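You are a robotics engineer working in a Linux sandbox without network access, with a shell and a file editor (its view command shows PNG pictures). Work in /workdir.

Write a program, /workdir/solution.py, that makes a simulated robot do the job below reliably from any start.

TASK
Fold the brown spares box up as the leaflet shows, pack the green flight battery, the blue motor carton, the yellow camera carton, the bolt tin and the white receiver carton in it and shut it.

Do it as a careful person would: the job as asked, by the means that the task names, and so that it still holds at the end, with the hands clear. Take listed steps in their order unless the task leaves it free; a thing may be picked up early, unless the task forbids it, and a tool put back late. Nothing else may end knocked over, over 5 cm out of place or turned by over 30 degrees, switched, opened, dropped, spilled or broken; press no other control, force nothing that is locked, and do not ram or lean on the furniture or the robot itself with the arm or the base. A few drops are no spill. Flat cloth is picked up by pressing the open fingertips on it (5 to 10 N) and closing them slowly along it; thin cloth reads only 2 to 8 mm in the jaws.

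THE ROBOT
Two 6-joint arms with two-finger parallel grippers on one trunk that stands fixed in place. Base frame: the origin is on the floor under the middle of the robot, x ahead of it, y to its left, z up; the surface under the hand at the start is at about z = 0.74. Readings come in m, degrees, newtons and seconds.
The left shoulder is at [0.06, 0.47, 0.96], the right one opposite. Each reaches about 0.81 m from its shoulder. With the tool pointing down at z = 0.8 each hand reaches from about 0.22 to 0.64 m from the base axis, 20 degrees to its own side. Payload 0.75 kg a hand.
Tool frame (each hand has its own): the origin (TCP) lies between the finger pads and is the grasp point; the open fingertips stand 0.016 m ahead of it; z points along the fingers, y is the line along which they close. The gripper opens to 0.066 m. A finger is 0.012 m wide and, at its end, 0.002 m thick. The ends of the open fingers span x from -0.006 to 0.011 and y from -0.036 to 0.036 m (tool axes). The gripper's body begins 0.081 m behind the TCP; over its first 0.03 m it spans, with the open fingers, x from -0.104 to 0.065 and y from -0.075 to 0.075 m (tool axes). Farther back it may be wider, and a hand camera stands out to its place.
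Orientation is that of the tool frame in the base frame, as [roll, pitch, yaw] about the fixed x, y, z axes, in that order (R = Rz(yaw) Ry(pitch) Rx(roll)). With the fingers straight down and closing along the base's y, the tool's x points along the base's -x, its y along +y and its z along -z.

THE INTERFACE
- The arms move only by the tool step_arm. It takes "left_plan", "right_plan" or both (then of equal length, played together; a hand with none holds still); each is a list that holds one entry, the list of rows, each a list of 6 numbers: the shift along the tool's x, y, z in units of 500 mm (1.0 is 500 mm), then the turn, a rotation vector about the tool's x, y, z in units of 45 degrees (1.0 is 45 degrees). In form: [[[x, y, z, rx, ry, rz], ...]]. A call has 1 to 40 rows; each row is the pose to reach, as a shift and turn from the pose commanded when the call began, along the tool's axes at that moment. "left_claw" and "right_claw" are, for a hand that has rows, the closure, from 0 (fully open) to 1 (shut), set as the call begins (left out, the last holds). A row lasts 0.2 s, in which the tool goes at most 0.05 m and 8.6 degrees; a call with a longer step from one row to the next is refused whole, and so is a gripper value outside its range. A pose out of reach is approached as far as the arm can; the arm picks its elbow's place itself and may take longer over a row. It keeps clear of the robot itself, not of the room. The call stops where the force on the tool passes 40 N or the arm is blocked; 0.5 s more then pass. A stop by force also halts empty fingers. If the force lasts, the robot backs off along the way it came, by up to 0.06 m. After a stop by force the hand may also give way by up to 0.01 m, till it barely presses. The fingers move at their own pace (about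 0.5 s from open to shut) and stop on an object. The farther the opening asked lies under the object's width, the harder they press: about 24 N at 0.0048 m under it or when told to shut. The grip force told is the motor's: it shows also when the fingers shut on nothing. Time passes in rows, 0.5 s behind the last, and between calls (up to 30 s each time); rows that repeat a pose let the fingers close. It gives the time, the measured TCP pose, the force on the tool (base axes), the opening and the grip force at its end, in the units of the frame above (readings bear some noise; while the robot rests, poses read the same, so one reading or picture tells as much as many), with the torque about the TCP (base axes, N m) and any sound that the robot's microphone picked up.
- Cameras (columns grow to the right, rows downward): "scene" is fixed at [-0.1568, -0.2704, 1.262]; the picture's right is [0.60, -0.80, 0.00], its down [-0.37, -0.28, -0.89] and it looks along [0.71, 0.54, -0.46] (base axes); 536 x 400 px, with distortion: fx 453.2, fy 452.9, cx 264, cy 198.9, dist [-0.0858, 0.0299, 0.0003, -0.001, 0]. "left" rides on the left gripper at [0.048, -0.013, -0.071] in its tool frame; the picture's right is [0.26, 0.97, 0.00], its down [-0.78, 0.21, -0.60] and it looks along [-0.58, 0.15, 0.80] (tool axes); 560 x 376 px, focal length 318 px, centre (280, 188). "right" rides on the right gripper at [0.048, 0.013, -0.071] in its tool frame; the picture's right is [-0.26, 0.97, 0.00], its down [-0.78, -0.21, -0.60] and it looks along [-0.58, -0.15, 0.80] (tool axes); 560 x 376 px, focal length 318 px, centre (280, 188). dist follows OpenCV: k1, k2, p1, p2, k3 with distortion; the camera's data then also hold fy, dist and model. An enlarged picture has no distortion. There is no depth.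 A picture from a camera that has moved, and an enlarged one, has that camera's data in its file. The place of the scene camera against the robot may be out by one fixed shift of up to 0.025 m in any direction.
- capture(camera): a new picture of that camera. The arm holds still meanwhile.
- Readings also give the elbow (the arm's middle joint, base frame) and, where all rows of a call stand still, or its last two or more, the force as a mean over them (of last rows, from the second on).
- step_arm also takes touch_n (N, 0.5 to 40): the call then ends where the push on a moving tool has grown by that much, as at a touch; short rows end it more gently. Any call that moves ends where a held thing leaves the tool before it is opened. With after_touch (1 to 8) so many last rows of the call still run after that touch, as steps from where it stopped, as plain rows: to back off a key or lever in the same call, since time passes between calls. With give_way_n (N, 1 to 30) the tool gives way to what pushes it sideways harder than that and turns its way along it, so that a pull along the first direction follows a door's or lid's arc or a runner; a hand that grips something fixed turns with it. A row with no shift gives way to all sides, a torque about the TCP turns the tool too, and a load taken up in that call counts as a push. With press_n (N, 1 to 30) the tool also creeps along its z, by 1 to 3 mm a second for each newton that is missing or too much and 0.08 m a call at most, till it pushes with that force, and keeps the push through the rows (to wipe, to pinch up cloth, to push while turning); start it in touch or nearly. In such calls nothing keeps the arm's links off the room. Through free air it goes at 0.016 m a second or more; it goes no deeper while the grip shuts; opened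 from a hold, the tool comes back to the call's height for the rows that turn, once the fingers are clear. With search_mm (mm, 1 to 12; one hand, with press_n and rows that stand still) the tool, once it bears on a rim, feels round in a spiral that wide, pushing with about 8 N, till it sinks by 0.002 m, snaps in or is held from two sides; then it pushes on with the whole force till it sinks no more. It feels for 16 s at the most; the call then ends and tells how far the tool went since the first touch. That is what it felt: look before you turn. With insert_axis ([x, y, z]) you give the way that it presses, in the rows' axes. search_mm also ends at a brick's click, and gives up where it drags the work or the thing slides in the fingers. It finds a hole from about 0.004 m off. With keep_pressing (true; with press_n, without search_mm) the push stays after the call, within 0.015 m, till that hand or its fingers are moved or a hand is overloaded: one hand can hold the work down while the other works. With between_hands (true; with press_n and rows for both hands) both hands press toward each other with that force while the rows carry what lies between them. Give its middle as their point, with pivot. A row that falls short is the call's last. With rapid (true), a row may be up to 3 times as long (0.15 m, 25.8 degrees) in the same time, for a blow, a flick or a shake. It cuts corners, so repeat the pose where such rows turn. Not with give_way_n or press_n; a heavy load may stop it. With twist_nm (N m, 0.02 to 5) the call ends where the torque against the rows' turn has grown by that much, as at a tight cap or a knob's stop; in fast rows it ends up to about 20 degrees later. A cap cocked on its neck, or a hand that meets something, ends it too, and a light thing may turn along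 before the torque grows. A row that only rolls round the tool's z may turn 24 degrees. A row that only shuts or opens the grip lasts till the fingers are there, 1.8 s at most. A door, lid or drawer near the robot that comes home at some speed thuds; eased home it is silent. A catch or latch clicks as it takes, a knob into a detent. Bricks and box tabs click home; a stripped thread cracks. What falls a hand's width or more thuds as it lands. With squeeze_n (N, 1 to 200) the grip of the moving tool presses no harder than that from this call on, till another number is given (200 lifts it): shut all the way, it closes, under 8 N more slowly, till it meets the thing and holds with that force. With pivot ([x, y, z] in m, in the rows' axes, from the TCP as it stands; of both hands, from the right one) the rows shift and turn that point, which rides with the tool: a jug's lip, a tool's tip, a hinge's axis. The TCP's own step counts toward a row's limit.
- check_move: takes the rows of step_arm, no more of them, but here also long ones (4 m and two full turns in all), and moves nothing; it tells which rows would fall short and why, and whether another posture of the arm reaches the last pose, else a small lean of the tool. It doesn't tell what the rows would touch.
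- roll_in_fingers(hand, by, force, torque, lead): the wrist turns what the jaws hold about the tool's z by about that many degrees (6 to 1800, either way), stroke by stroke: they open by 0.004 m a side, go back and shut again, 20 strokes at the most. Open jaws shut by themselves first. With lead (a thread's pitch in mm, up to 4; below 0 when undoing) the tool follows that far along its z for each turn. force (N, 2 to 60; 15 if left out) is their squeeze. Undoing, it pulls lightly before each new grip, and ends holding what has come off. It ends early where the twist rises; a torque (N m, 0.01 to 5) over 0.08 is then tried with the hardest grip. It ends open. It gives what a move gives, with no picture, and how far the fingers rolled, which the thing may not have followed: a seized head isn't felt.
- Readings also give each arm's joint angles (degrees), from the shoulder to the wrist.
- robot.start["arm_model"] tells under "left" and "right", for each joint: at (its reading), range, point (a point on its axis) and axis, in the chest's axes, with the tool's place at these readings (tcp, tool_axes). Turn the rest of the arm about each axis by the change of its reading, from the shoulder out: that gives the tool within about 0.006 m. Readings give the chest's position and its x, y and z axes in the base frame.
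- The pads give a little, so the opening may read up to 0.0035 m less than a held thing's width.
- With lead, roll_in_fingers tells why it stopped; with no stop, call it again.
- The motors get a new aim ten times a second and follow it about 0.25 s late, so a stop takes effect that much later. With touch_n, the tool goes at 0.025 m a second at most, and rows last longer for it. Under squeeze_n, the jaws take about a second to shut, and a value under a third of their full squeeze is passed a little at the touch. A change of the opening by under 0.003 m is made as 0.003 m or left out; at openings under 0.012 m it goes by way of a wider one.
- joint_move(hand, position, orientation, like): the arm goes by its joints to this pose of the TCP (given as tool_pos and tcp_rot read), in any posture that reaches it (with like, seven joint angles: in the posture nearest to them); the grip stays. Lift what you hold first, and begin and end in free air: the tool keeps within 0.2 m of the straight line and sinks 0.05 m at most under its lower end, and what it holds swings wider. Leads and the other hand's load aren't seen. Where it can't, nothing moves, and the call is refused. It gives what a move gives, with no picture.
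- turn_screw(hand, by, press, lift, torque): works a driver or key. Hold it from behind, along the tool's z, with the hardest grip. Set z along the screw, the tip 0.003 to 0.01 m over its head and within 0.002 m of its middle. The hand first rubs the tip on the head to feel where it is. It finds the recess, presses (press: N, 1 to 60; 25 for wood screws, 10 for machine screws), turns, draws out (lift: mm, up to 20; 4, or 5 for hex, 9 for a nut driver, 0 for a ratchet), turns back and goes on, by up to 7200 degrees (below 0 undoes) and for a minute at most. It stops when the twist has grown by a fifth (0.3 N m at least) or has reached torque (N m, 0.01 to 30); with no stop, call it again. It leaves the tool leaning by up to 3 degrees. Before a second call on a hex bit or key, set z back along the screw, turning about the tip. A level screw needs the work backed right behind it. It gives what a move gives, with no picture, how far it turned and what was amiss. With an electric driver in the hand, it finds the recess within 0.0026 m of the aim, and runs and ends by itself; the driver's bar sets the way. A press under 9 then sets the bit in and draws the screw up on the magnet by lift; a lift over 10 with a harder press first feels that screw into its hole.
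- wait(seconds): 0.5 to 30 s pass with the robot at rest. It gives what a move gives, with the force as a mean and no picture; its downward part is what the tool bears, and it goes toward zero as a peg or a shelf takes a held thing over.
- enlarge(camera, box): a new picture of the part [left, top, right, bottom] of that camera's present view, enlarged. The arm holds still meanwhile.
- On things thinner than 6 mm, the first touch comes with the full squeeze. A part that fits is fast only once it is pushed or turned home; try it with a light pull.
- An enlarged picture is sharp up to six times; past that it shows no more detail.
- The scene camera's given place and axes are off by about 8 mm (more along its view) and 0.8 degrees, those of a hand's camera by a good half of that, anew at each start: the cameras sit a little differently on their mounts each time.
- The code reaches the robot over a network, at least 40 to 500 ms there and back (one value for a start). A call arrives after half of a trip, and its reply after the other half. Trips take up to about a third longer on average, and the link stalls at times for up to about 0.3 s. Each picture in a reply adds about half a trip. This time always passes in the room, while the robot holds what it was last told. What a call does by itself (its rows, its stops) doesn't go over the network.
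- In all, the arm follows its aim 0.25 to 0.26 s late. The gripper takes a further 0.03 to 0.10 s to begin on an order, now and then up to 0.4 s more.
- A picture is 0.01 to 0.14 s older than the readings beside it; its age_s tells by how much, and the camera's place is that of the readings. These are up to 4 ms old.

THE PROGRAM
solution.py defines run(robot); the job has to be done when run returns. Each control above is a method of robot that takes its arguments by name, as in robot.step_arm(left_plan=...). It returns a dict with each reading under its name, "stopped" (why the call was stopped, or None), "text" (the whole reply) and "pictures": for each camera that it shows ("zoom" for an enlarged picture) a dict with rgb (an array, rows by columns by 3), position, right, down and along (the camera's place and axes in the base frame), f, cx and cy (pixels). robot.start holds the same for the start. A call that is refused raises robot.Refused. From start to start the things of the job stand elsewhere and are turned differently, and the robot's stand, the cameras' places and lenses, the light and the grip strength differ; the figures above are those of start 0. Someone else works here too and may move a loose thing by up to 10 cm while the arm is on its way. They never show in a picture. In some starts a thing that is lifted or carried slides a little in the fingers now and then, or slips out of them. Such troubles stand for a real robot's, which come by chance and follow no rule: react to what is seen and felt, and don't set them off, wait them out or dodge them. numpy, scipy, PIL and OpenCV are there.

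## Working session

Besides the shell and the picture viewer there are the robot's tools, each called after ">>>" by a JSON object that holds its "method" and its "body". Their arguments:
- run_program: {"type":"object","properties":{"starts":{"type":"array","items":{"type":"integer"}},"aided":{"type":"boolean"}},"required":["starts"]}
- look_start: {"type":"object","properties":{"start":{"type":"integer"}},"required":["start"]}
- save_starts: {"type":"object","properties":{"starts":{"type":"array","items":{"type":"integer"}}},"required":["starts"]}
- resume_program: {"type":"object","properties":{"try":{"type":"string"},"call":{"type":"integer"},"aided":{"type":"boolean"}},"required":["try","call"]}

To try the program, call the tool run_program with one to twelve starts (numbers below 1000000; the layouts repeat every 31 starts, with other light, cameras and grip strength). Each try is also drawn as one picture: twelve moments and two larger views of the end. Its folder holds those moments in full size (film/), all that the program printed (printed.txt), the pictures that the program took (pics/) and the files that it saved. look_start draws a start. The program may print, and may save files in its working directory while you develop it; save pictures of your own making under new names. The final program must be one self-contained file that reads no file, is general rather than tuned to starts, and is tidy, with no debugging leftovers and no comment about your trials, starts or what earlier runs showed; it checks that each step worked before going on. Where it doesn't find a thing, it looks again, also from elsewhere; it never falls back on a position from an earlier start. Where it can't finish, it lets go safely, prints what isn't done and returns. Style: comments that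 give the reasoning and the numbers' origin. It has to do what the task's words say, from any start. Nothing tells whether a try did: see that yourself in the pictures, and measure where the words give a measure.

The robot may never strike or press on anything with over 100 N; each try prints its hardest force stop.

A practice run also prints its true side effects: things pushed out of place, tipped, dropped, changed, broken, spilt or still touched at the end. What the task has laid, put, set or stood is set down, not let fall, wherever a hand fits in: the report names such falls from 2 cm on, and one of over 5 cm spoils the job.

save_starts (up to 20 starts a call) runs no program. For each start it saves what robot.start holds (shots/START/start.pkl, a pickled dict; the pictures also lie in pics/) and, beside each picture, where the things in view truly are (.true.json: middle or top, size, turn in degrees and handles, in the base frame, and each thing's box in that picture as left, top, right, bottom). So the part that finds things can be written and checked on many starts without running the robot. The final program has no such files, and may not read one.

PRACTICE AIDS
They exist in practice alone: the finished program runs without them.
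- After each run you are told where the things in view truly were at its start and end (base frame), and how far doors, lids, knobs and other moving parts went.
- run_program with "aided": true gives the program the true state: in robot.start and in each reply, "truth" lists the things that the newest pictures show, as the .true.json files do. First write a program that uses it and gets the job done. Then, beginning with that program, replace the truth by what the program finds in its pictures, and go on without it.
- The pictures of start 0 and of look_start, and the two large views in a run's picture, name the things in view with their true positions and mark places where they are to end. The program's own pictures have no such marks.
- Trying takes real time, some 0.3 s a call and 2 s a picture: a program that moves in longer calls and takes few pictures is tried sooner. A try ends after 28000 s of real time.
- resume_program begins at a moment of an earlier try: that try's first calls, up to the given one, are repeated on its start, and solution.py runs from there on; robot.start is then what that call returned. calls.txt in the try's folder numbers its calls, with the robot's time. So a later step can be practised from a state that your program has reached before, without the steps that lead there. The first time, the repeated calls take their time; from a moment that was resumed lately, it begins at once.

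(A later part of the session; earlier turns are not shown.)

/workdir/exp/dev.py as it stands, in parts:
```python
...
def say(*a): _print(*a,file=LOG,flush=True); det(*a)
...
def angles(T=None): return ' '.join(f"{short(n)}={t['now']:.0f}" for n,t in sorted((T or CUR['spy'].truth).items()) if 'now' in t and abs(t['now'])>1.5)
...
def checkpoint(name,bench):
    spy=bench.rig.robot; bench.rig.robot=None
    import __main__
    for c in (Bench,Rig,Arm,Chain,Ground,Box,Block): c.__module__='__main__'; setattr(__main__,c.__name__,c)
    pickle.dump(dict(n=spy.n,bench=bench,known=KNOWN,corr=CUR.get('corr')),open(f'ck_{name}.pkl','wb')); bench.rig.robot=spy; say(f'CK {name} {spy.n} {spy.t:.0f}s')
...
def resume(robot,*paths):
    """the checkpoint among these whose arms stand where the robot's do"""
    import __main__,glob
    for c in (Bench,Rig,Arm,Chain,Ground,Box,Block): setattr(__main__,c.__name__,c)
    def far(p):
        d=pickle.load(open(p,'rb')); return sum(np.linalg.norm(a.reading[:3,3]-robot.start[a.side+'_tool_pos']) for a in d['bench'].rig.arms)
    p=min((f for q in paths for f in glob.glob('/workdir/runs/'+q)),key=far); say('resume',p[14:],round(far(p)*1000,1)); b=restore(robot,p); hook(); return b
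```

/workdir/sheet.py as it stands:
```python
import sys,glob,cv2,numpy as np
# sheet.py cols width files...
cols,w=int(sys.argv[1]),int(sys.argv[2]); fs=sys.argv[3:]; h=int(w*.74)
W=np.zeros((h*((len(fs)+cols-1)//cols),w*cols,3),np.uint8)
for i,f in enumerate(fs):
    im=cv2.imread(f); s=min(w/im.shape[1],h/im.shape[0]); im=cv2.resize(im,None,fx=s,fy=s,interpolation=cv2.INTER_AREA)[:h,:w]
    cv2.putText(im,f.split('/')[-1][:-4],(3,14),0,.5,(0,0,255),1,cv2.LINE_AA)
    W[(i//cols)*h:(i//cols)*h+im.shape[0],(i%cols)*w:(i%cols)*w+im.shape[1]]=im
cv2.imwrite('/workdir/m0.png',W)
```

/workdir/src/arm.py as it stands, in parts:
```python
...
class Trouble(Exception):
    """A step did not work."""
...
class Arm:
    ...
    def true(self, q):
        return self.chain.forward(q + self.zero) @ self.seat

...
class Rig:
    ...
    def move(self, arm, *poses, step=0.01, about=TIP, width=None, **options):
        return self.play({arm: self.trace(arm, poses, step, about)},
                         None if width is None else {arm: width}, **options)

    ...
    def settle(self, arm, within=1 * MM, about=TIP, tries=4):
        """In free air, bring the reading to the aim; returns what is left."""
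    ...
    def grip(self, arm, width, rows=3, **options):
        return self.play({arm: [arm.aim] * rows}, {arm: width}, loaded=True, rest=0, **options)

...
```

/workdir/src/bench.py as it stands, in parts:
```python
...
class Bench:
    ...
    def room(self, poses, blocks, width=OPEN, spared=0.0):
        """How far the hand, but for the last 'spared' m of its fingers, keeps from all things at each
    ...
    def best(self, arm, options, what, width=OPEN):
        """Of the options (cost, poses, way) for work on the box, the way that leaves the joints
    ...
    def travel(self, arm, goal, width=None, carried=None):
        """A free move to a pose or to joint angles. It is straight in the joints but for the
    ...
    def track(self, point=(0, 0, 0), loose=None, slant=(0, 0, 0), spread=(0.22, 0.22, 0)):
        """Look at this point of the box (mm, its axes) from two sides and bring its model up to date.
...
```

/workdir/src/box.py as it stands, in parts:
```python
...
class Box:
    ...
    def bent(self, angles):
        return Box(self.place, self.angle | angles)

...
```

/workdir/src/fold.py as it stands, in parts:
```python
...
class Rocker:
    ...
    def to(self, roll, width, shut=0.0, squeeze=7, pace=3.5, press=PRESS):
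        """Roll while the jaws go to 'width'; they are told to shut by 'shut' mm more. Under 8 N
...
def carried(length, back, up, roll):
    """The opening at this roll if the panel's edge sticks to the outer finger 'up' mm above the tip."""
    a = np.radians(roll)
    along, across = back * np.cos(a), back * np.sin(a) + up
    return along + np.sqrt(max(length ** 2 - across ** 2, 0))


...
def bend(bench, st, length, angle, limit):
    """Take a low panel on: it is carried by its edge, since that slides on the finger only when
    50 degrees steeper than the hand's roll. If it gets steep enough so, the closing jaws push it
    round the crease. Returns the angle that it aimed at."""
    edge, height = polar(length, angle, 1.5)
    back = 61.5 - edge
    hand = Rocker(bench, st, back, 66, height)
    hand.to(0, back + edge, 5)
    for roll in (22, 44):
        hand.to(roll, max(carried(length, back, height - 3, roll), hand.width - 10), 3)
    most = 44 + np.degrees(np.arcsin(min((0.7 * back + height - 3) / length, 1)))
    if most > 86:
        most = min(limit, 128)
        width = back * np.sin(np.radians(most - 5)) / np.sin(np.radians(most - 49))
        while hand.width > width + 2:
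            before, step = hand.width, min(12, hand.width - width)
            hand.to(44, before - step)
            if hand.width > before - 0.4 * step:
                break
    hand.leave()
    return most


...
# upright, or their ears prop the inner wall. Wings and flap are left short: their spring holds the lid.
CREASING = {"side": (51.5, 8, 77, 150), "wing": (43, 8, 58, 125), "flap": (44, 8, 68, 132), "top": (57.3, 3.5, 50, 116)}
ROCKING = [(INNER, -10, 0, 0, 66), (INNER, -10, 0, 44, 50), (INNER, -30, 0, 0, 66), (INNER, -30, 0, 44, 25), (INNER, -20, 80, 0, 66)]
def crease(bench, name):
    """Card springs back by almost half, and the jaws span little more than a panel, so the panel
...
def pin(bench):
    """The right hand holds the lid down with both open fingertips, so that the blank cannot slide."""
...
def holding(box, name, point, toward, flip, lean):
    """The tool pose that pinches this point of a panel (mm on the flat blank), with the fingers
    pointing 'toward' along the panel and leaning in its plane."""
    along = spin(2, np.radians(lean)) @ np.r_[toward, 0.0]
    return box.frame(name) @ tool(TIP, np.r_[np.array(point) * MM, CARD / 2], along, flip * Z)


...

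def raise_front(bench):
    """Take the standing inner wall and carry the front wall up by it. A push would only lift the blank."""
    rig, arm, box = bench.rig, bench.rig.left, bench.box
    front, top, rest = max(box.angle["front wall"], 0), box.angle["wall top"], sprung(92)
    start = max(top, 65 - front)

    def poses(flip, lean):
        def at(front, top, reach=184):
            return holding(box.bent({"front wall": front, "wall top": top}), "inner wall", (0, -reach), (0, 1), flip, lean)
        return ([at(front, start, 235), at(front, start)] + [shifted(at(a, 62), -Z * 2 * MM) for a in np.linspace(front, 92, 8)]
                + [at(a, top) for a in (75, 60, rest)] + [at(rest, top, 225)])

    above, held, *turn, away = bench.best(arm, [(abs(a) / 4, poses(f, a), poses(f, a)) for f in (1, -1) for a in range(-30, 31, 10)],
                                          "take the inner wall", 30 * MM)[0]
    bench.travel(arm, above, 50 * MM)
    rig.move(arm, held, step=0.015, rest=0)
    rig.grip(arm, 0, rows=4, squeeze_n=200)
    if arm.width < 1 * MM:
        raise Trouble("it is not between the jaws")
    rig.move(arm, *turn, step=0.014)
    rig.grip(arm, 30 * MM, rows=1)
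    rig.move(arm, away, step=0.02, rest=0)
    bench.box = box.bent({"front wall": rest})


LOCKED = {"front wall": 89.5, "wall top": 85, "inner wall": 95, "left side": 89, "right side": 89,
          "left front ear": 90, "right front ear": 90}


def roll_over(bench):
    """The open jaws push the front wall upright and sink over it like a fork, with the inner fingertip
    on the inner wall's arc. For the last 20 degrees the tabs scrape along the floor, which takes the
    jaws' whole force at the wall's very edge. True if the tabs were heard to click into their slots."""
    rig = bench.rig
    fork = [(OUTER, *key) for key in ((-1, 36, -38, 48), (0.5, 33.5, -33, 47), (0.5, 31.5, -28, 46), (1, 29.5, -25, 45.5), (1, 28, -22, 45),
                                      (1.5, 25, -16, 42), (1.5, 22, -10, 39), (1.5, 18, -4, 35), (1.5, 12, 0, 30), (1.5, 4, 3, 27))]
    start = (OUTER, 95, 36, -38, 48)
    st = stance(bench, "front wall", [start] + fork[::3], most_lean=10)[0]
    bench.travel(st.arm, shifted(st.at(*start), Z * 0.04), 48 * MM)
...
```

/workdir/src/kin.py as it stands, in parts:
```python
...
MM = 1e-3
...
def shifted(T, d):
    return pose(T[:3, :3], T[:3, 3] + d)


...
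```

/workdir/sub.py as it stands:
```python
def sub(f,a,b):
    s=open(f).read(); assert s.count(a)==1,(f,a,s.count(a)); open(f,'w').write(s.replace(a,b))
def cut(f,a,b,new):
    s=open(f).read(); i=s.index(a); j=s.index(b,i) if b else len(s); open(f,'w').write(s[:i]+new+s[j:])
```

```bash
cd /workdir; W=170 ./lg 054 6 | head -40; cat src/arm.py
```

```text
[271 456s] z 12 r 2 in [-33. 11.6] out [ 2.9 12.7] g 0.2 w=35.9 F=[ 6. -2. -5.] tip=[ 1. -76.1 13.7]: FW=90 IW=49 LFE=90 LS=90 RS=90 WT=98 box 427,350,1 172.0
[272 458s] z 3.5 r 2 in [-33. 0.7] out [2.5 1.9] g 0.7 w=35.5 F=[ 0. -1. 4.] tip=[ 2.5 -76. 2.8]: FW=90 IW=52 LFE=90 LS=90 RS=90 WT=97 box 427,350,1 172.0
[274 460s] z 3 r 2 in [-23.3 0.2] out [1.6 1. ] g 22.4 w=25.0 F=[-1. -1. 6.] tip=[ 2.8 -80.4 2.1]: FW=89 IW=68 LFE=90 LS=90 RS=90 WT=93 box 427,350,1 172.0
[275 461s] z 3 r 0 in [-17.7 1. ] out [1.4 1. ] g 22.8 w=19.1 F=[-5. -2. 0.] tip=[ 2.4 -83.1 2.5]: FW=89 IW=88 LFE=90 LS=90 RS=90 WT=80 box 427,350,1 172.0
[277 463s] z 2 r -6 in [-8. 1.8] out [0.5 1. ] g 21.9 w=8.6 F=[-11. -0. 4.] tip=[ 2.7 -87.6 2.9]: FW=90 IW=108 LFE=90 LS=89 L=-2 LF=3 RS=89 WT=72 box 427,349,7 172.0 t4
[278 464s] z 3 r 2 in [-7.4 1.8] out [1.2 2.1] g 21.5 w=8.6 F=[10. 0. -5.] tip=[ 2.6 -87.9 3.4]: FW=90 IW=104 LFE=90 LS=89 RS=89 WT=77 box 428,350,2 172.0
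 TXT 280 heard: click, click
[280 466s] open w=30.4 F=[10. -2. -6.] tip=[ 1.9 -86.8 3.8]: FW=90 IW=98 LFE=90 LS=89 RFE=90 RS=89 WT=81 box 428,350,2 172.0
[282 468s] rolled: FW=90 IW=98 LFE=90 LS=89 RFE=90 WT=81 box 428,350,2 172.0
CHECKPOINT f 282
from kin import *
from lens import *
# ---------------------------------------------------------------- the arms

class Trouble(Exception):
    """A step did not work."""


class Stopped(Trouble):
    """The robot ended a move by itself."""


class Slipped(Stopped):
    """What the fingers held has left them."""


# The fingers as the scene camera shows them (tool axes, m): each ends in an edge 10 mm wide and
# 1.3 mm thick, 16 mm ahead of the TCP. From there back the inner face falls away by 0.095, the
# outer face by 0.43, and the two narrow sides by 0.2 (+x) and 0.35 (-x).
TIP = np.array([3.6, 0, 16]) * MM
OPEN = 66 * MM


def finger(k, width=OPEN):
    """The middle of the inner edge of the fingertip on the side k (+1 or -1) of the tool's y."""
    return TIP + [0, k * width / 2, 0]


@lru_cache
def hand_points(width):
    """Points on the hand's skin (tool axes), about 7 mm apart on the fingers, which come first."""
    points = []
    for k in (-1, 1):
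        for d in range(0, 85, 7):
            inner, outer = width / MM / 2 + 0.095 * d, width / MM / 2 + min(1.3 + 0.43 * d, 30)
            xs = np.linspace(max(-1.4 - 0.35 * d, -28), 8.6 + 0.2 * d, 2 + d // 14)
            points += [(x, k * y, 16 - d) for x in xs for y in (inner, outer)]
    # the jaws' rail, the camera, its bracket on the other side, and the wrist
    for xs, half, z in (((-22, 22), 77, -74), ((48, 65), 35, -62), ((-104, -80, -55), 25, -94), ((-35, 35), 35, -170)):
        points += [(x, y, z - dz) for x in xs for y in np.linspace(-half, half, 7) for dz in (0, 30)]
    return np.array(points) * MM


def claw_for(width):
    return float(np.clip(1 - width / OPEN, 0, 1))


def tool(point, at, along, across):
    """Tool pose with its own 'point' at 'at', the fingers along 'along', y near 'across'."""
    z = unit(along)
    y = unit(across - z * np.dot(across, z))
    R = np.c_[np.cross(y, z), y, z]
    return pose(R, at - R @ point)


class Arm:
    """One arm, driven by where its fingers truly are.

    A joint comes to rest short of its command by its friction and its sag, both measured from
    commands and readings in free air, so every row is sent that much farther. The zero errors
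    of the joints and the camera's seat are found anew at each start (see calibrate)."""

    FRICTION = np.radians([0.13, 1.0, 0.36, 0.08, 0.16, 0.15])
    SAG = np.radians([0, 2.88, 1.45, 2.4, 2.0, 0])  # per metre of level lever
    STIFFNESS = np.array([170, 195, 300, 75, 135, 10.0])  # N m per radian
    press, press_at = 0.0, TIP  # newtons with which this point of the tool bears down
    drag = np.zeros(3)  # how hard it pulls along the table meanwhile, as a share of that
    pinning = False  # it holds the blank down while the other hand works
    lost = False  # after a stop the commanded pose is known to some millimetres only

    def __init__(self, side, start):
        self.side = side
        self.chain = Chain(side, start)
        self.zero = np.zeros(6)   # true joint angles less the readings
        self.seat = np.eye(4)     # true tool frame in the frame that the joints give
        self.read(start)
        self.told_mount = inv(self.reading) @ camera_pose(start["pictures"][side])
        self.mount = self.told_mount
        self.command = self.reading
        self.aim = self.q         # joint angles last aimed at
        self.slack = np.zeros(6)  # where each joint stands in its friction band, -1 to 1
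        self.drift = np.zeros(3)  # what the command has to lie beside the model's

    def read(self, reply):
        R = Rot.from_euler("xyz", reply[self.side + "_tcp_rot"], degrees=True).as_matrix()
        self.reading = pose(R, reply[self.side + "_tool_pos"])
        coarse = np.radians(np.delete(reply[self.side + "_joint angles"], 2))
        fine = self.chain.inverse(self.reading, coarse)
        self.q = fine if fine is not None and np.abs(fine - coarse).max() < 0.03 else coarse
        self.width = reply[self.side + "_gripper_width"]
        self.force = np.array(reply[self.side + "_ft_force"])

    def true(self, q):
        return self.chain.forward(q + self.zero) @ self.seat

    @property
    def now(self):
        return self.true(self.q)

    @property
    def goal(self):
        return self.true(self.aim)

    def solve(self, T, near=None):
        q = self.chain.inverse(T @ inv(self.seat), near)
        return None if q is None else q - self.zero

    def margin(self, q):
        """How many degrees q keeps from the joints' ends, a straight elbow (11.3) and the
        wrist's singular posture; below 0 it should not be used."""
        if q is None:
            return -180.0
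        low, high = self.chain.limits.T
        return np.degrees(min((q - low).min() - 0.07, (high - q).min() - 0.07, q[2] - 0.40, q[4] - 0.14))

    def sag(self, q):
        T, axes, points = self.chain.links(q)
        loads = np.array([points[3]] * 3 + [T[:3, 3]] * 3)
        return self.SAG * (np.cross(loads - points, Z) * axes).sum(1)

    def lean(self, q):
        """How far each joint is to be sent beyond q for the hand to bear down."""
        T, axes, points = self.chain.links(q)
        force = self.press * (self.drag - Z)
        return np.cross(axes, apply(T, self.press_at) - points) @ force / self.STIFFNESS

    def lead(self, q, slack):
        """How far each joint is to be sent ahead for its friction. The shoulder's grows with the
        arm's weight on it; where the hand bears down, the table carries much of that."""
        wrist = self.chain.links(q)[2][3] - self.chain.shoulder
        lead = self.FRICTION * slack
        lead[1] *= (0.33 + 1.8 * np.hypot(*wrist[:2])) * (1 - min(self.press / 17, 1) * (0.7 if slack[1] < 0 else 0.2))
        return lead

    def rows(self, path, loaded):
        """Commands for a path of joint angles. Under load the reading lags on purpose, so the
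        path goes on from the last aim; in free air it goes on from the reading."""
        last, slack, out = self.aim if loaded else self.q, self.slack, []
        for q in path:
            slack = np.clip(slack + (q - last) / np.radians(0.1), -1, 1)
            sent = q + self.sag(q) + self.lean(q) + self.lead(q, slack)
            T = self.chain.forward(np.clip(sent, *(self.chain.limits.T + [[0.015], [-0.015]])))
            out.append((shifted(T, self.drift), q, slack))
            last = q
        return out


class Rig:
    """The robot with both its arms."""

    ROW, TURN = 0.048, 8.3  # the most that a row may go, m and degrees

    def __init__(self, robot):
        self.robot = robot
        self.left, self.right = self.arms = [Arm(s, robot.start) for s in ("left", "right")]
        self.text = ""

    def other(self, arm):
        return self.left if arm is self.right else self.right

    def call(self, name, **args):
        try:
            reply = getattr(self.robot, name)(**args)
        except self.robot.Refused as refusal:
            raise Trouble(f"the robot refused a move: {refusal}") from None
        if "left_tool_pos" in reply:
            for arm in self.arms:
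                arm.read(reply)
            self.text += reply["text"]
        return reply

    def jump(self, arm, q):
        """Go by the joints, in free air. It also makes the commanded pose known exactly."""
        T = arm.chain.forward(q + arm.sag(q))
        self.call("joint_move", hand=arm.side, position=T[:3, 3].tolist(),
                  orientation=Rot.from_matrix(T[:3, :3]).as_euler("xyz", degrees=True).tolist(),
                  like=np.insert(np.degrees(q), 2, 0).tolist())
        arm.command, arm.aim, arm.drift, arm.lost = T, q, np.zeros(3), False
        arm.slack = np.clip((q - arm.q) / arm.FRICTION, -1, 1)

    def play(self, paths, width=None, loaded=False, rest=1, **options):
        """Send {arm: joint angles for each row}."""
        n = max(len(p) for p in paths.values()) + rest
        plans = {a: a.rows(list(p) + [p[-1]] * (n - len(p)), loaded) for a, p in paths.items()}
        steps = {a: [] for a in plans}
        for i in range(n):  # split the rows that the friction's lead has made too long
            before = {a: plans[a][i - 1][0] if i else a.command for a in plans}
            parts = max(int(max(np.divide(gap(before[a], plans[a][i][0]), (self.ROW, self.TURN)))) + 1
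                        for a in plans)
            for a in plans:
                T, q, slack = plans[a][i]
                steps[a] += [(blend(before[a], T, (k + 1) / parts), q, slack) for k in range(parts)]
        for a, w in (width or {}).items():
            options[a.side + "_claw"] = claw_for(w)
        for first in range(0, len(next(iter(steps.values()))), 40):
            args = dict(options)
            for a in steps:
                moves = [inv(a.command) @ s[0] for s in steps[a][first:first + 40]]
                args[a.side + "_plan"] = [[np.r_[D[:3, 3] / 0.5, np.degrees(rotvec(D[:3, :3])) / 45].tolist()
                                           for D in moves]]
            reply = self.call("step_arm", **args)
            stopped = reply["stopped"] or ("out of reach" in reply["text"] and "a pose was out of reach")
            if stopped:  # both hands' commands are now their measured poses
                for a in self.arms:
                    a.command, a.aim = a.chain.forward(a.q + a.sag(a.q)), a.q
                    a.slack, a.lost = np.zeros(6), True
                for a in self.arms:
                    if a.pinning and a not in paths:
                        self.play({a: [a.aim]}, loaded=True, rest=0)
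                    else:
                        a.press, a.pinning = 0.0, False
                raise (Slipped if "left the tool" in stopped else Stopped)(stopped)
            for a in steps:
                a.command, a.aim, a.slack = steps[a][first:first + 40][-1]

    def trace(self, arm, poses, step=0.01, about=TIP):
        """Joint angles along straight lines through the poses, 'step' m (or 300 degrees
        for each metre of it) a row."""
        T, q, path = arm.goal, arm.aim, []
        for goal in poses:
            d = np.linalg.norm(apply(goal, about) - apply(T, about))
            n = int(max(d / step, gap(T, goal)[1] / min(7.0, 500 * step))) + 1
            for k in range(n):
                q = arm.solve(blend(T, goal, (k + 1) / n, about), q)
                if q is None:
                    raise Trouble(f"the {arm.side} hand does not reach {goal[:3, 3].round(3)}")
                path.append(q)
            T = goal
        return path

    def move(self, arm, *poses, step=0.01, about=TIP, width=None, **options):
        return self.play({arm: self.trace(arm, poses, step, about)},
                         None if width is None else {arm: width}, **options)

    def swing(self, arm, *stations, width=None):
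        """A free move through these joint angles, straight in the joints, 33 mm a row at the most."""
        fine = np.vstack([np.linspace(a, b, 9)[:-1] for a, b in zip((arm.aim,) + stations, stations)] + [stations[-1]])
        poses = [arm.true(q) for q in fine]
        rows = np.cumsum([0] + [max(np.divide(gap(a, b), (0.033, 7.2))) + 1e-6 for a, b in zip(poses, poses[1:])])
        marks = np.linspace(0, rows[-1], int(rows[-1]) + 2)[1:]
        self.play({arm: np.array([np.interp(marks, rows, joint) for joint in fine.T]).T}, None if width is None else {arm: width})
        if gap(arm.now, arm.goal)[0] > 0.012:
            self.jump(arm, arm.aim)
        if gap(arm.now, arm.goal)[0] > 0.025:
            arm.aim, arm.lost = arm.q, True
            raise Trouble(f"the {arm.side} hand did not get where it was sent")

    def settle(self, arm, within=1 * MM, about=TIP, tries=4):
        """In free air, bring the reading to the aim; returns what is left."""
        for i in range(tries + 1):
            off = apply(arm.goal, about) - apply(arm.now, about)
            if np.linalg.norm(off) < within or i == tries:
                return off
            arm.drift = np.clip(arm.drift + 0.6 * off, -0.02, 0.02)
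            self.play({arm: [arm.aim]})

    def grip(self, arm, width, rows=3, **options):
        return self.play({arm: [arm.aim] * rows}, {arm: width}, loaded=True, rest=0, **options)

    def look(self, arm=None):
        """A picture of a hand's camera, with the joint angles at which it was taken, or of the
        scene camera. "open" is 0 where the hand's own fingers may be."""
        name = arm.side if arm else "scene"
        shot = dict(self.call("capture", camera=name)["pictures"][name])
        shot["pose"], shot["open"] = camera_pose(shot), np.ones(shot["rgb"].shape[:2], np.uint8)
        if arm:
            q = arm.chain.inverse(shot["pose"] @ inv(arm.told_mount), arm.q)
            shot["q"] = arm.q if q is None else q
            shot["pose"] = arm.true(shot["q"]) @ arm.mount
            points = hand_points(OPEN)
            fingers = [apply(arm.true(shot["q"]), points[(k * points[:, 1] > 0) & (points[:, 2] > -0.06)]) for k in (-1, 1)]
            shot["open"] -= cv2.dilate(painted(shot, fingers), np.ones((13, 13)))
        return shot


def camera_pose(shot):
    U, _, V = np.linalg.svd(np.c_[shot["right"], shot["down"], shot["along"]])
    return pose(U @ V, shot["position"])
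```

```bash
cd /workdir; cat src/bench.py; python3 - <<'E'
import json,glob
for s in (1,24,26,22):
    f=glob.glob(f'shots/{s}/pics/*scene*.true.json')[0]; d=json.load(open(f))
    d=d if isinstance(d,list) else d.get('things',d)
    for t in d:
        if 'spares' not in t['name']: print(s,t['name'],t.get('centre'),t.get('size'),t.get('foot_top_z'))
E
```

```text
from goods import *
# ---------------------------------------------------------------- the work place

PARK = np.radians([5, 0, 75, 0, 95, 0])  # hand high beside the work, clear of the other arm
TRUNK = Block(pose(), (0.36, 1.2, 0.93))  # the robot keeps its hands out of this (from check_move)


def ease(arm, poses):
    """The least margin of the joints over the poses; more than 20 degrees is of no use."""
    q, least = None, 20.0
    for T in poses:
        q = arm.solve(T, q)
        if q is None:
            return -180.0
        least = min(least, arm.margin(q))
    return least


def viewpoint(arm, eye, target, right):
    """The tool pose that puts the hand's camera at 'eye', with 'target' a little above the middle
    of its picture, where the fingers hide the least."""
    z = unit(target - eye)
    x = unit(right - z * np.dot(right, z))
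    return pose(np.c_[x, np.cross(z, x), z] @ spin(0, np.radians(-8)), eye) @ inv(arm.mount)


class Bench:
    """What is known of the table, the box and the goods, and the free moves among them."""

    def __init__(self, rig):
        self.rig, self.ground = rig, Ground(0.74)
        self.box, self.goods = None, {}

    def blocks(self, arm, but=None):
        """The robot itself and the goods."""
        other = self.rig.other(arm).goal
        return [TRUNK, Block(other @ pose(p=(-0.02, 0, -0.2)), (0.17, 0.15, 0.14)),
                Block(other @ pose(p=(0, 0, -0.06)), (0.05, 0.1, 0.076))] + [t for name, t in self.goods.items() if name != but]

    def panels(self):
        spans = {name: (p.outline.min(0), p.outline.max(0)) for name, p in PANELS.items()}
        return [Block(self.box.frame(name) @ pose(p=np.r_[(low + high) / 2, 0]), np.r_[high - low, CARD])
                for name, (low, high) in spans.items()]

    def room(self, poses, blocks, width=OPEN, spared=0.0):
        """How far the hand, but for the last 'spared' m of its fingers, keeps from all things at each
        pose. What is only known as a patch on the table is taken as 6.5 cm high, and as 30 cm at
        the back, where the leaflet stands."""
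        skin = hand_points(width)
        skin = skin[skin[:, 2] <= TIP[2] - spared]
        points = np.array([apply(T, skin) for T in poses])
        height = points[..., 2] - self.ground.height
        apart = np.maximum(self.ground.at(self.ground.to_tall, points), height - np.where(points[..., 0] > 0.66, 0.3, 0.065))
        over = height + 0.8 * np.maximum(skin[:, 2] + 0.01, 0)  # the tips may touch the table
        return np.min([apart, over] + [b.distance(points) for b in blocks], axis=(0, 2))

    def best(self, arm, options, what, width=OPEN):
        """Of the options (cost, poses, way) for work on the box, the way that leaves the joints
        the most margin and the hand 8 mm of room."""
        blocks, panels, top, way = self.blocks(arm), self.panels(), -np.inf, None
        for score, poses, this in sorted(((ease(arm, p) - cost, p, w) for cost, p, w in options), key=lambda o: -o[0]):
            if score <= top:
                break
            room = min(self.room(poses, blocks, width).min(), self.room(poses, panels, width, 0.075).min())
            score -= max(8 - room / MM, 0)
            if score > top:
                top, way = score, this
        if top < -25:
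            raise Trouble(f"the {arm.side} hand finds no way to {what}")
        return way, top

    def travel(self, arm, goal, width=None, carried=None):
        """A free move to a pose or to joint angles. It is straight in the joints but for the
        shoulder, which lifts the hand over what is in the way."""
        rig, blocks = self.rig, self.blocks(arm, carried) + self.panels()
        if arm.lost:
            rig.jump(arm, arm.q)
        start, end = arm.aim, arm.solve(goal) if np.ndim(goal) == 2 else goal
        if end is None:
            raise Trouble(f"the {arm.side} hand does not reach {goal[:3, 3].round(3)}")
        t = np.linspace(0, 1, 19)
        ways = []
        for lift in np.radians(range(0, 41, 5)):
            path = start + np.outer(t, end - start) - np.outer(np.minimum(6 * np.minimum(t, 1 - t), 1) * lift, np.eye(6)[1])
            rooms = self.room([arm.true(q) for q in path], blocks)
            wanted = np.minimum(0.05 if carried else 0.035, np.minimum(rooms[0] + 0.05 * t, rooms[-1] + 0.05 * (1 - t)) - 0.003)
            ways.append((min((rooms - wanted).min(), 0) - lift * MM, path))
            if np.all(rooms > wanted):
                break
        rig.swing(arm, *max(ways, key=lambda way: way[0])[1][[3, 15, 18]], width=width)

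    def withdraw(self, arm):
        """Let go where the hand is, and leave: first back along the fingers, then up."""
        arm.press, arm.pinning, arm.aim = 0.0, False, arm.q
        back = arm.now @ pose(p=-Z * 0.02)
        self.rig.move(arm, shifted(arm.now, Z * 3 * MM), width=min(arm.width + 0.014, OPEN), squeeze_n=200)
        for rise in (0.07, 0.04, 0.01):
            if ease(arm, [back, shifted(back, Z * rise)]) > -4:
                self.rig.move(arm, back, shifted(back, Z * rise), step=0.015)
                break

    def until(self, done, step, what, tries=3):
        """Repeat a step until the check says that it has worked."""
        for _ in range(tries):
            try:
                step()
            except Trouble as trouble:
                print(f"{what}: {trouble}")
                for arm in self.rig.arms:
                    if not arm.pinning and arm.now[2, 3] < self.ground.height + 0.14:
                        self.withdraw(arm)
            if done():
                return
        raise Trouble(f"could not {what}")

    def view(self, arm, target, slant=(0, 0, 0), distance=0.24):
        """A picture of this point, from above or, as 'slant' has it, from one side."""
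        options = []
        for aside in [np.zeros(3)] + [rot(Z, a) @ X * r for a in range(0, 360, 45) for r in (0.25, 0.55, 0.9)]:
            for roll in range(0, 360, 30):
                T = viewpoint(arm, target + distance * unit(Z + slant + aside), target, rot(Z, roll) @ X)
                q = arm.solve(T)
                if arm.margin(q) > 3 and q[4] > 0.4:
                    options.append((np.linalg.norm((q - arm.aim) * [2, 2, 1, 1, 1, 0.7]) + 5 * np.linalg.norm(aside), T))
        blocks = self.blocks(arm) + self.panels()
        for _, T in sorted(options, key=lambda option: option[0]):
            if self.room([T], blocks)[0] > 0.025:
                self.travel(arm, T, OPEN)
                return self.rig.look(arm)
        raise Trouble(f"the {arm.side} hand finds no view of {target.round(2)}")

    def track(self, point=(0, 0, 0), loose=None, slant=(0, 0, 0), spread=(0.22, 0.22, 0)):
        """Look at this point of the box (mm, its axes) from two sides and bring its model up to date.
        Where the pictures do not bear the model out, look again from farther off and other sides."""
        arm, loose = self.rig.left, loose or {}
        for turn, distance in ((0, 0.32), (90, 0.4), (0, 0.32), (45, 0.4), (90, 0.32), (135, 0.4), (45, 0.32)):
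            target = apply(self.box.place, np.array(point) * MM)
            slants = [self.box.place[:3, :3] @ (slant + k * rot(Z, turn) @ spread) for k in (-1, 1)]
            slants.sort(key=lambda s: -np.dot(s, arm.now[:3, 3] - target))
            shots = [self.view(arm, target, s, distance) for s in slants]
            share, box = refit(self.box, shots, loose)
            if share < 0.85:  # it may have been pushed or moved
                places = [shifted(self.box.place, rot(Z, a) @ X * 0.02) for a in range(0, 360, 90)] + [self.ground.find(self.box, shots)[0]]
                fits = [refit(Box(place, self.box.angle), shots, loose) for place in places]
                share, box = max([(share + 0.03, box)] + fits, key=lambda fit: fit[0])
            if share > 0.65:
                jump, self.box = gap(box.place, self.box.place)[0], box
                if distance < 0.35 and jump < 0.05:
                    return self.box.angle
        raise Trouble("the box is not to be seen as expected")

    def nearer(self, point):
        """The arm that looks after this part of the table; the other one makes room."""
        arm = self.rig.right if point[1] < 0.03 else self.rig.left
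        self.make_room(arm, point)
        return arm

    def make_room(self, arm, point):
        other = self.rig.other(arm)
        if abs(other.now[1, 3] - point[1]) < 0.3:
            self.travel(other, PARK)

    def sight(self, arm, name, point):
        """Look straight down at this point. If the thing lies there, on any of its faces, note how."""
        shot = self.view(arm, np.r_[point[:2], self.ground.height + 0.025], distance=0.2)
        size = np.array(GOODS[name][0]) * MM
        fits = [spot(shot, name, size, self.ground.height, point, 0.05)]
        if fits[0][0] < 0.88:
            for order in ([0, 2, 1], [1, 2, 0]):
                share, thing = spot(shot, name, size[order], self.ground.height, point, 0.05)
                fits.append((share - 0.05, thing))
        share, thing = max(fits, key=lambda fit: fit[0])
        if share > 0.72:
            self.goods[name] = thing
        return share > 0.72

    def seek(self, names):
        """Look for these goods: where they were last seen, then all over the table, from the right on.
        What looks like one of them from afar gets a close look."""
        missing = list(names)
        stations = [self.goods[name].place[:2, 3] for name in names if name in self.goods]
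        stations += [(x, y) for y in (-0.18, -0.33, 0.0, 0.18, 0.36, 0.54) for x in (0.37, 0.53)]
        for station in stations:
            arm = self.nearer(station)
            shot = self.view(arm, np.r_[station, self.ground.height], distance=0.3)
            self.ground.add(shot, self.box)
            for name in list(missing):
                share, thing = spot(shot, name, np.array(GOODS[name][0]) * MM, self.ground.height, station, 0.16)
                if share > 0.35 and thing.place[0, 3] < 0.67 and self.sight(arm, name, thing.place[:3, 3]):
                    missing.remove(name)
            if not missing:
                return
        raise Trouble(f"the {' and the '.join(missing)} could not be found")
1 green flight battery [0.452, -0.177, 0.76] [0.075, 0.034, 0.029] [0.746, 0.775]
1 blue motor carton [0.322, -0.189, 0.759] [0.044, 0.044, 0.027] [0.746, 0.773]
1 yellow camera carton [0.396, -0.227, 0.759] [0.05, 0.036, 0.026] [0.746, 0.772]
1 bolt tin [0.521, -0.212, 0.756] [0.045, 0.044, 0.02] [0.746, 0.766]
1 white receiver carton [0.553, -0.141, 0.756] [0.042, 0.03, 0.02] [0.746, 0.766]
1 picking board [0.44, -0.192, 0.743] [0.13, 0.3, 0.006] [0.74, 0.746]
1 video goggles [0.414, -0.39, 0.766] [0.172, 0.119, 0.052] [0.74, 0.792]
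24 green flight battery [0.404, -0.264, 0.76] [0.075, 0.034, 0.029] [0.746, 0.775]
24 blue motor carton [0.533, -0.286, 0.759] [0.044, 0.044, 0.027] [0.746, 0.773]
24 yellow camera carton [0.471, -0.231, 0.759] [0.05, 0.036, 0.026] [0.746, 0.772]
24 bolt tin [0.346, -0.213, 0.756] [0.045, 0.044, 0.02] [0.746, 0.766]
24 white receiver carton [0.297, -0.273, 0.756] [0.042, 0.03, 0.02] [0.746, 0.766]
24 picking board [0.419, -0.253, 0.743] [0.13, 0.3, 0.006] [0.74, 0.746]
26 green flight battery [0.482, -0.302, 0.76] [0.075, 0.034, 0.029] [0.746, 0.775]
26 blue motor carton [0.353, -0.281, 0.759] [0.044, 0.044, 0.027] [0.746, 0.773]
26 yellow camera carton [0.415, -0.336, 0.759] [0.05, 0.036, 0.026] [0.746, 0.772]
26 bolt tin [0.541, -0.352, 0.756] [0.045, 0.044, 0.02] [0.746, 0.766]
26 white receiver carton [0.589, -0.291, 0.756] [0.042, 0.03, 0.02] [0.746, 0.766]
26 picking board [0.467, -0.313, 0.743] [0.13, 0.3, 0.006] [0.74, 0.746]
26 purple antenna [0.539, -0.46, 0.773] [0.017, 0.016, 0.046] [0.75, 0.796]
26 video goggles [0.414, -0.49, 0.766] [0.172, 0.119, 0.052] [0.74, 0.792]
22 green flight battery [0.491, -0.273, 0.76] [0.075, 0.034, 0.029] [0.746, 0.775]
22 blue motor carton [0.361, -0.277, 0.759] [0.044, 0.044, 0.027] [0.746, 0.773]
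22 yellow camera carton [0.432, -0.319, 0.759] [0.05, 0.036, 0.026] [0.746, 0.772]
22 bolt tin [0.558, -0.312, 0.756] [0.045, 0.044, 0.02] [0.746, 0.766]
22 white receiver carton [0.594, -0.243, 0.756] [0.042, 0.03, 0.02] [0.746, 0.766]
22 picking board [0.479, -0.287, 0.743] [0.13, 0.3, 0.006] [0.74, 0.746]
```

```bash
cd /workdir
python3 - <<'E'
from sub import *
f='src/fold.py'
cut(f,"def raise_front(bench):","LOCKED = {",'''def raise_front(bench):
    """Take the inner wall and carry the front wall up by it; a push would only lift the blank. Then
    crease the wall's top. Of its two creases, 6 mm apart, the one that gives first takes all the bend,
    and the tabs reach their slots only if that is the outer one. So the jaws clamp the strip between
    them and turn it, while the front wall dips to give the hand room."""
    rig, arm, box = bench.rig, bench.rig.left, bench.box
    front, top = max(box.angle["front wall"], 0), box.angle["wall top"]
    start = max(top, min(top + 20, 65 - front))

    def poses(flip, lean):
        def at(front, top, reach=184):
            return holding(box.bent({"front wall": front, "wall top": top}), "inner wall", (0, -reach), (0, 1), flip, lean)
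        return ([at(front, start, 235), at(front, start)],
                [shifted(at(a, max(top, front + start - a)), -Z * 2 * MM) for a in np.linspace(front, 92, 8)] + [at(70, 20)],
                [at(70, 20, 145)],
                [at(a, b, 145.5) for a, b in ((56, 45), (42, 70), (28, 98), (15, 124), (28, 98), (44, 62))],
                [at(44, 62, 215)])

    options = [(abs(a) / 3, poses(f, a)) for f in (1, -1) for a in range(-30, 31, 10)]
    (above, held), carry, deeper, turn, away = bench.best(arm, [(cost, sum(way, []), way) for cost, way in options], "take the inner wall", 30 * MM)[0]
    bench.travel(arm, above, 56 * MM)
    rig.move(arm, held, step=0.015, rest=0)
    rig.grip(arm, 0, rows=4, squeeze_n=200)
    if arm.width < 1 * MM:
        raise Trouble("it is not between the jaws")
    rig.move(arm, *carry, step=0.014)
    rig.grip(arm, 11 * MM, rows=2)
    rig.move(arm, *deeper, step=0.008)
    rig.settle(arm, 0.7 * MM)
    rig.grip(arm, 0, rows=4)
    for T in turn:
        rig.move(arm, T, step=0.014, loaded=True)
    rig.grip(arm, 36 * MM, rows=1)
    rig.move(arm, *away, step=0.02, rest=0)
    bench.box = box.bent({"front wall": 42, "wall top": 68})


''')
sub(f,'''    hand.to(0, back + edge, 5)
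    for roll in (22, 44):
        hand.to(roll, max(carried(length, back, height - 3, roll), hand.width - 10), 3)''','''    hand.to(0, back + edge - 2, 6)
    short = back + edge - hand.width
    for roll in (22, 44):
        hand.to(roll, max(carried(length, back, height - 3, roll) - short, hand.width - 10), 2)''')
sub(f,'"top": (57.3, 3.5, 50, 116)','"top": (57.3, 3.5, 30, 85)')
E
cat sub.py; cat > exp/e46.py <<'E'
from dev import *
@guarded
def run(robot):
    bench=resume(robot,'075_*/ck_e.pkl')
    crease(bench,'wall top'); checkpoint('i',bench)
    pin(bench); raise_front(bench); bench.track((0,-70,0),{'front wall':(0,100),'wall top':(30,110)}); checkpoint('u',bench)
    ok=roll_over(bench); say(ok,angles()); bench.track((0,-70,0),{'front wall':(30,100)});  checkpoint('f',bench)
E
./b exp/e46.py; cat > dt2 <<'E'
#!/bin/bash
# compact detail: dt2 run start [pattern]
W=260 /workdir/dt $1 $2 "${3:-.}" | grep -v -E "bear|__init__|swing|leave |best| r play" | sed -E 's/\[-?[0-9.]+ (-?[0-9.]+) (-?[0-9.]+)\] \[-?[0-9.]+ (-?[0-9.]+) (-?[0-9.]+)\] w/(\1 \2) (\3 \4) w/; s/ @.*//; s/\. / /g; s/\.\]/]/' | cut -c1-${W:-140}
E
chmod +x dt2
```

```text
def sub(f,a,b):
    s=open(f).read(); assert s.count(a)==1,(f,a,s.count(a)); open(f,'w').write(s.replace(a,b))
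def cut(f,a,b,new):
    s=open(f).read(); i=s.index(a); j=s.index(b,i) if b else len(s); open(f,'w').write(s[:i]+new+s[j:])
```

>>> {"method": "resume_program", "body": {"try": "075_start24", "call": 244, "aided": true}}

```text
start 24: the program ran to its end; ended at 665 s after 106 calls; force stops 0; side effects: spares box lid is still touched; spares box flap is still touched; picture: runs/079_start24/film.png
truly, at the start (base frame, m): brown spares box middle [0.415, 0.201, 0.741], turned 169.0 degrees; green flight battery middle [0.404, -0.264, 0.76], turned 88.0 degrees; brown spares box inside top [0.415, 0.199, 0.743], turned 169.0 degrees; blue motor carton middle [0.533, -0.286, 0.759], turned 89.0 degrees; yellow camera carton middle [0.471, -0.231, 0.759], turned 80.0 degrees; bolt tin middle [0.346, -0.213, 0.756], turned 85.0 degrees; white receiver carton middle [0.297, -0.273, 0.756], turned 79.0 degrees; picking board middle [0.419, -0.253, 0.743], turned 85.0 degrees; brown spares box lid flap middle [0.353, -0.13, 0.741], turned to 0.0 degrees (shut 90.0, open 0.0); brown spares box back wall middle [0.393, 0.085, 0.741], turned to -0.0 degrees (shut 90.0, open 0.0); brown spares box right back ear middle [0.274, 0.108, 0.741], turned to 0.0 degrees (shut 90.0, open 0.0); brown spares box left lid wing middle [0.482, -0.048, 0.741], turned to 0.0 degrees (shut 90.0, open 0.0); brown spares box lid middle [0.373, -0.025, 0.741], turned to 0.0 degrees (shut 90.0, open 0.0); brown spares box right side middle [0.295, 0.223, 0.741], turned to 0.0 degrees (shut 90.0, open 0.0); brown spares box right lid wing middle [0.262, -0.007, 0.741], turned to 0.0 degrees (shut 90.0, open 0.0); brown spares box left back ear middle [0.513, 0.064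, 0.741], turned to 0.0 degrees (shut 90.0, open 0.0)
truly, at the end (base frame, m): brown spares box middle [0.407, 0.239, 0.742], turned -180.0 degrees; green flight battery middle [0.404, -0.264, 0.76], turned 88.0 degrees; brown spares box inside top [0.407, 0.238, 0.743], turned -180.0 degrees; blue motor carton middle [0.533, -0.286, 0.759], turned 89.0 degrees; yellow camera carton middle [0.471, -0.231, 0.759], turned 80.0 degrees; bolt tin middle [0.346, -0.213, 0.756], turned 85.0 degrees; white receiver carton middle [0.297, -0.273, 0.756], turned 79.0 degrees; brown spares box lid flap middle [0.407, -0.098, 0.741], turned to 0.0 degrees (shut 90.0, open 0.0); brown spares box lid middle [0.407, 0.01, 0.741], turned to -0.0 degrees (shut 90.0, open 0.0); brown spares box left lid wing middle [0.519, 0.007, 0.742], turned to 0.2 degrees (shut 90.0, open 0.0); brown spares box right lid wing middle [0.295, 0.007, 0.742], turned to 0.3 degrees (shut 90.0, open 0.0); picking board middle [0.419, -0.253, 0.743], turned 85.0 degrees; brown spares box wall top middle [0.407, 0.328, 0.793], turned to 80.2 degrees (shut 90.0, open 0.0); brown spares box right side middle [0.31, 0.239, 0.767], turned to 88.8 degrees (shut 90.0, open 0.0); brown spares box right front ear middle [0.339, 0.328, 0.768], turned to 89.6 degrees (shut 90.0, open 0.0); brown spares box inner wall middle [0.407, 0.324, 0.769], turned to 98.9 degrees (shut 90.0, open 0.0)
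truly, parts that move: brown spares box lid flap turns from 90 (shut) to 0 (open) degrees: 0 at the start, 0 to 2.5 on the way, 0 at the end; brown spares box back wall turns from 90 (shut) to 0 (open) degrees: -0 at the start, -0 to -0 on the way, -0 at the end; brown spares box right back ear turns from 90 (shut) to 0 (open) degrees: 0 at the start, 0 to 0 on the way, 0 at the end; brown spares box left lid wing turns from 90 (shut) to 0 (open) degrees: 0 at the start, 0 to 0.2 on the way, 0.2 at the end; brown spares box lid turns from 90 (shut) to 0 (open) degrees: 0 at the start, -0.1 to 0.4 on the way, -0 at the end; brown spares box right side turns from 90 (shut) to 0 (open) degrees: 0 at the start, 0 to 90 on the way, 88.8 at the end; brown spares box right lid wing turns from 90 (shut) to 0 (open) degrees: 0 at the start, 0 to 0.4 on the way, 0.3 at the end; brown spares box left back ear turns from 90 (shut) to 0 (open) degrees: 0 at the start, 0 to 0 on the way, 0 at the end
```

```bash
cd /workdir; cat runs/079_start24/log.txt | cut -c1-140; ./dt2 079 24 | sed -E 's/ L?R?FE=[0-9]+//g' | cut -c1-125
```

```text
resume 075_start24/ck_e.pkl 0.7
  248 492s fit 0.96 e 2,-0,-0.6 @402,244,180
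  269 526s fit 1.01 e 1,-1,-0.6 @405,244,180 WT 13/4?
  283 549s fit 0.98 e 0,-1,-0.6 @405,244,180 WT 24/6?
  297 573s fit 0.98 e 0,-1,-0.6 @405,244,180 WT 32/8?
CK i 297 573s
  321 615s fit 0.96 e 1,-1,-0.7 @404,244,179 FW 13/25? WT 87/47?
CK u 321 615s
   TXT 341 heard: click, click
True FW=90 IW=99 LFE=90 LS=89 RFE=90 WT=80
  350 665s fit 1.29 e 2,-2,-0.5 @403,246,180 FW 91/90?
CK f 350 665s
resume 075_start24/ck_e.pkl 0.7
 248 492s fit 0.96 e 2,-0,-0.6
 253 503s l go (-178.1 8.1) (-112.2 8.4) w=65.9 g=0 F=[1 -0 -7] |
 254 504s l go (-205.2 8.4) (-139.3 8.3) w=65.9 g=0 F=[-9 2 -7] |
 259 510s l to<peel (-198.2 -1.9) (-138 0.6) w=60.3 g=10 F=[5 -7 26] |
 260 511s l to<peel (-197.8 2.4) (-137.9 0.8) w=59.9 g=10 F=[6 -7 22] | IW=2 WT=3
 261 513s l to<peel (-192.7 21.6) (-137.4 1.6) w=58.8 g=10 F=[9 -7 24] | IW=13 WT=14
 262 515s l to<peel (-178.8 39.6) (-137.8 2.9) w=55.1 g=7 F=[9 -9 26] | IW=33 WT=19
 269 526s fit 1.01 e 1,-1,-0.6
 274 534s l to<bend (-196.1 0.6) (-138.8 0.7) w=57.3 g=8 F=[5 -6 27] | IW=11 WT=4
 275 536s l to<bend (-189.9 22.) (-138.6 1.7) w=55.1 g=2 F=[9 -7 24] | IW=26 WT=14
 276 538s l to<bend (-175 38.7) (-137.3 2.6) w=52.2 g=0 F=[9 -9 24] | IW=46 WT=22
 283 549s fit 0.98 e 0,-1,-0.6
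 288 558s l to<bend (-192.3 0.9) (-136.1 0.8) w=56.2 g=7 F=[9 -6 27] | IW=20 WT=6
 289 560s l to<bend (-184.7 21.4) (-135.6 1.8) w=52.9 g=0 F=[13 -8 27] | IW=37 WT=16
 290 562s l to<bend (-169 35.7) (-134.5 2.8) w=47.7 g=0 F=[8 -8 24] | IW=60 WT=21
 297 573s fit 0.98 e 0,-1,-0.6
CK i 297 573s
 299 578s l raise_front (-190.4 16.6) (-146.1 50.7) w=55.9 g=0 F=[-2 -2 4] | IW=28 WT=8
 300 580s l grip<raise_front (-169.1 31.9) (-167.6 33.1) w=1.9 g=25 F=[4 -1 2] | FW=5 IW=36 WT=12
 301 585s l raise_front (-112.5 91.4) (-110.6 91.4) w=1.9 g=25 F=[-10 2 -3] | FW=67 IW=18 WT=6
 302 586s l grip<raise_front (-116.1 91.7) (-105 91.7) w=11.1 g=0 F=[-10 2 -4] | FW=60 IW=26 WT=8
 303 588s l raise_front (-124.5 57.2) (-110.4 57.) w=14.1 g=9 F=[1 -8 15] | FW=42 IW=56 WT=20
 304 590s l settle<raise_front (-125.1 54.1) (-110.3 53.9) w=14.8 g=15 F=[2 -14 20] | FW=38 IW=59 WT=24
 305 591s l settle<raise_front (-126 51.6) (-110.5 51.3) w=15.5 g=17 F=[9 -20 19] | FW=35 IW=59 WT=30
 306 592s l settle<raise_front (-123.4 52.3) (-106.4 51.8) w=17.0 g=25 F=[9 -22 16] | FW=36 IW=54 WT=37
 307 594s l settle<raise_front (-121.9 52.7) (-104.9 52.2) w=17.0 g=25 F=[-4 -19 17] | FW=37 IW=45 WT=46
 308 595s l grip<raise_front (-121.4 52.9) (-104.4 52.5) w=17.0 g=24 F=[-4 -18 16] | FW=37 IW=40 WT=50
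 309 597s l raise_front (-122.9 46.9) (-110.3 44.1) w=12.9 g=25 F=[9 -18 12] | FW=27 IW=43 WT=61
 310 598s l raise_front (-126.7 38.5) (-120.5 35.8) w=6.7 g=20 F=[9 -17 9] | FW=14 IW=46 WT=70
 311 600s l raise_front (-127.3 26.) (-125.6 24.7) w=2.2 g=25 F=[5 -13 7] | IW=48 WT=82
 312 602s l raise_front (-123.2 21.9) (-121.8 20.2) w=2.2 g=26 F=[6 -7 18] | IW=57 LS=80 WT=86
 313 603s l raise_front (-126.7 27.7) (-125 26.3) w=2.2 g=25 F=[-10 -2 -1] | FW=2 IW=42 WT=86
 314 604s l raise_front (-129.9 38.6) (-126.8 37.6) w=3.3 g=25 F=[-10 -10 0] | FW=11 IW=24 WT=82
 315 605s l grip<raise_front (-130.7 42.3) (-96.2 32.3) w=35.9 g=0 F=[-2 -2 -4] | FW=16 IW=39 LS=80 WT=65
 316 607s l raise_front (-108.9 107.3) (-74.8 97.4) w=35.5 g=0 F=[0 -1 -6] | FW=25 IW=32 WT=47
 321 615s fit 0.96 e 1,-1,-0.7
CK u 321 615s
 323 619s l go (-187 36.7) (-149.8 66.1) w=47.4 g=0 F=[-2 -0 4] | FW=25 IW=32 WT=47
 324 623s l go (-94.5 38.4) (-56.5 67.9) w=48.1 g=1 F=[6 -5 0] | FW=87 IW=31 LS=78 RS=78 WT=44
 325 624s l go (-92.3 37.3) (-52.5 63.6) w=47.7 g=1 F=[2 -2 -2] | FW=91 IW=36 LS=79 RS=79 WT=42
 326 626s l go (-91.2 37.8) (-50.8 59.7) w=45.9 g=3 F=[3 -2 0] | FW=92 IW=43 LS=80 RS=80 WT=40
 327 627s l go (-92.9 34.5) (-54.8 59.4) w=45.5 g=3 F=[-1 0 7] | FW=90 IW=42 LS=80 RS=80 WT=44
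 328 629s l go (-92.5 36.3) (-51.7 55.6) w=45.1 g=0 F=[5 -5 4] | FW=92 IW=44 LS=82 RS=82 WT=46
 329 630s l go (-94 33.3) (-54.7 56.2) w=45.5 g=2 F=[-2 -1 6] | FW=88 IW=42 LS=82 RS=82 WT=51
 330 632s l go (-92.8 34.9) (-51.2 52.3) w=45.1 g=1 F=[-1 -3 2] | FW=92 IW=44 LS=84 RS=84 WT=51
 331 634s l go (-93.9 31.) (-53.7 51.5) w=45.1 g=2 F=[-3 1 7] | FW=88 IW=43 LS=84 RS=84 WT=56
 332 636s l go (-93.5 29.8) (-52.7 41.8) w=42.5 g=0 F=[5 -3 3] | FW=88 IW=49 LS=86 RS=86 WT=65
 333 638s l go (-93.2 25.6) (-56.1 32.4) w=37.7 g=1 F=[6 -4 7] | FW=89 IW=52 LS=88 RS=88 WT=76
 334 639s l go (-92.9 21.2) (-59 23.6) w=34.0 g=1 F=[7 -4 5] | FW=88 IW=54 LS=89 RS=89 WT=87
 335 640s l go (-93 14.5) (-64.1 14.6) w=28.9 g=1 F=[8 -4 7] | FW=89 IW=57 LS=90 RS=90 WT=96
 336 642s l go (-93.1 7.5) (-66.2 6.2) w=27.0 g=4 F=[8 -4 9] | FW=89 IW=63 LS=90 RS=90 WT=96
 337 643s l go (-92.1 7.6) (-75.5 7.6) w=16.6 g=24 F=[-4 1 -1] | FW=89 IW=94 LS=88 RS=88 WT=76
 338 645s l go (-92 7.2) (-83.2 8.1) w=8.9 g=20 F=[-10 5 -4] | FW=90 IW=109 LS=88 LF=2 RS=88 WT=71
 339 647s l go (-92.4 7.5) (-83.5 6.9) w=8.9 g=19 F=[8 -4 7] | FW=90 IW=101 LS=89 RS=89 WT=79
 340 648s l go (-95 4.6) (-82.1 4.7) w=12.9 g=1 F=[-8 5 -6] | FW=90 IW=100 LS=89 RS=89 WT=79
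 TXT 341 heard: click, click
 341 650s l go (-92.3 4.8) (-84.2 4.9) w=8.1 g=25 F=[-7 5 -0] | FW=90 IW=100 LS=89 RS=89 WT=80
 342 651s l go (-92 4.) (-83.6 4.9) w=8.5 g=25 F=[-7 6 -0] | FW=90 IW=100 LS=89 LF=2 RS=89 WT=80
 343 653s l go (-92.5 5.7) (-84 5.2) w=8.5 g=25 F=[8 -4 3] | FW=90 IW=100 LS=89 RS=89 WT=81
 344 655s l go (-95 4.1) (-82.4 4.1) w=12.6 g=0 F=[-9 4 -6] | FW=90 IW=99 LS=89 RS=89 WT=80
 345 656s l grip<roll_over (-104.3 4.1) (-74.7 4.2) w=29.6 g=0 F=[-8 4 -5] | FW=90 IW=99 LS=89 RS=89 WT=80
 346 658s l go (-104.2 90.8) (-74.6 90.8) w=29.6 g=0 F=[-0 0 -7] | FW=90 IW=99 LS=89 WT=80
True FW=90 IW=99 LS=89 WT=80
 350 665s fit 1.29 e 2,-2,-0.5
CK f 350 665s
```

```bash
cd /workdir; python3 - <<'E'
import json,glob,collections
seen=collections.defaultdict(list)
for f in glob.glob('shots/*/pics/*.true.json'):
    d=json.load(open(f)); d=d if isinstance(d,list) else d.get('things',d)
    s=int(f.split('/')[1])
    for t in d:
        if 'spares' not in t['name'] and t['centre'][1]>0.15: seen[t['name']].append((s,t['centre'],t.get('size'),t.get('foot_top_z')))
for k,v in seen.items(): print(k,len(v),v[0])
E
python3 sheet.py 2 536 shots/26/pics/*scene*.png shots/22/pics/*scene*.png shots/12/pics/*scene*.png shots/16/pics/*scene*.png; ls shots/26/pics
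```

```text
000_left.json
000_left.png
000_left.true.json
000_right.json
000_right.png
000_right.true.json
000_scene.json
000_scene.png
000_scene.true.json
```

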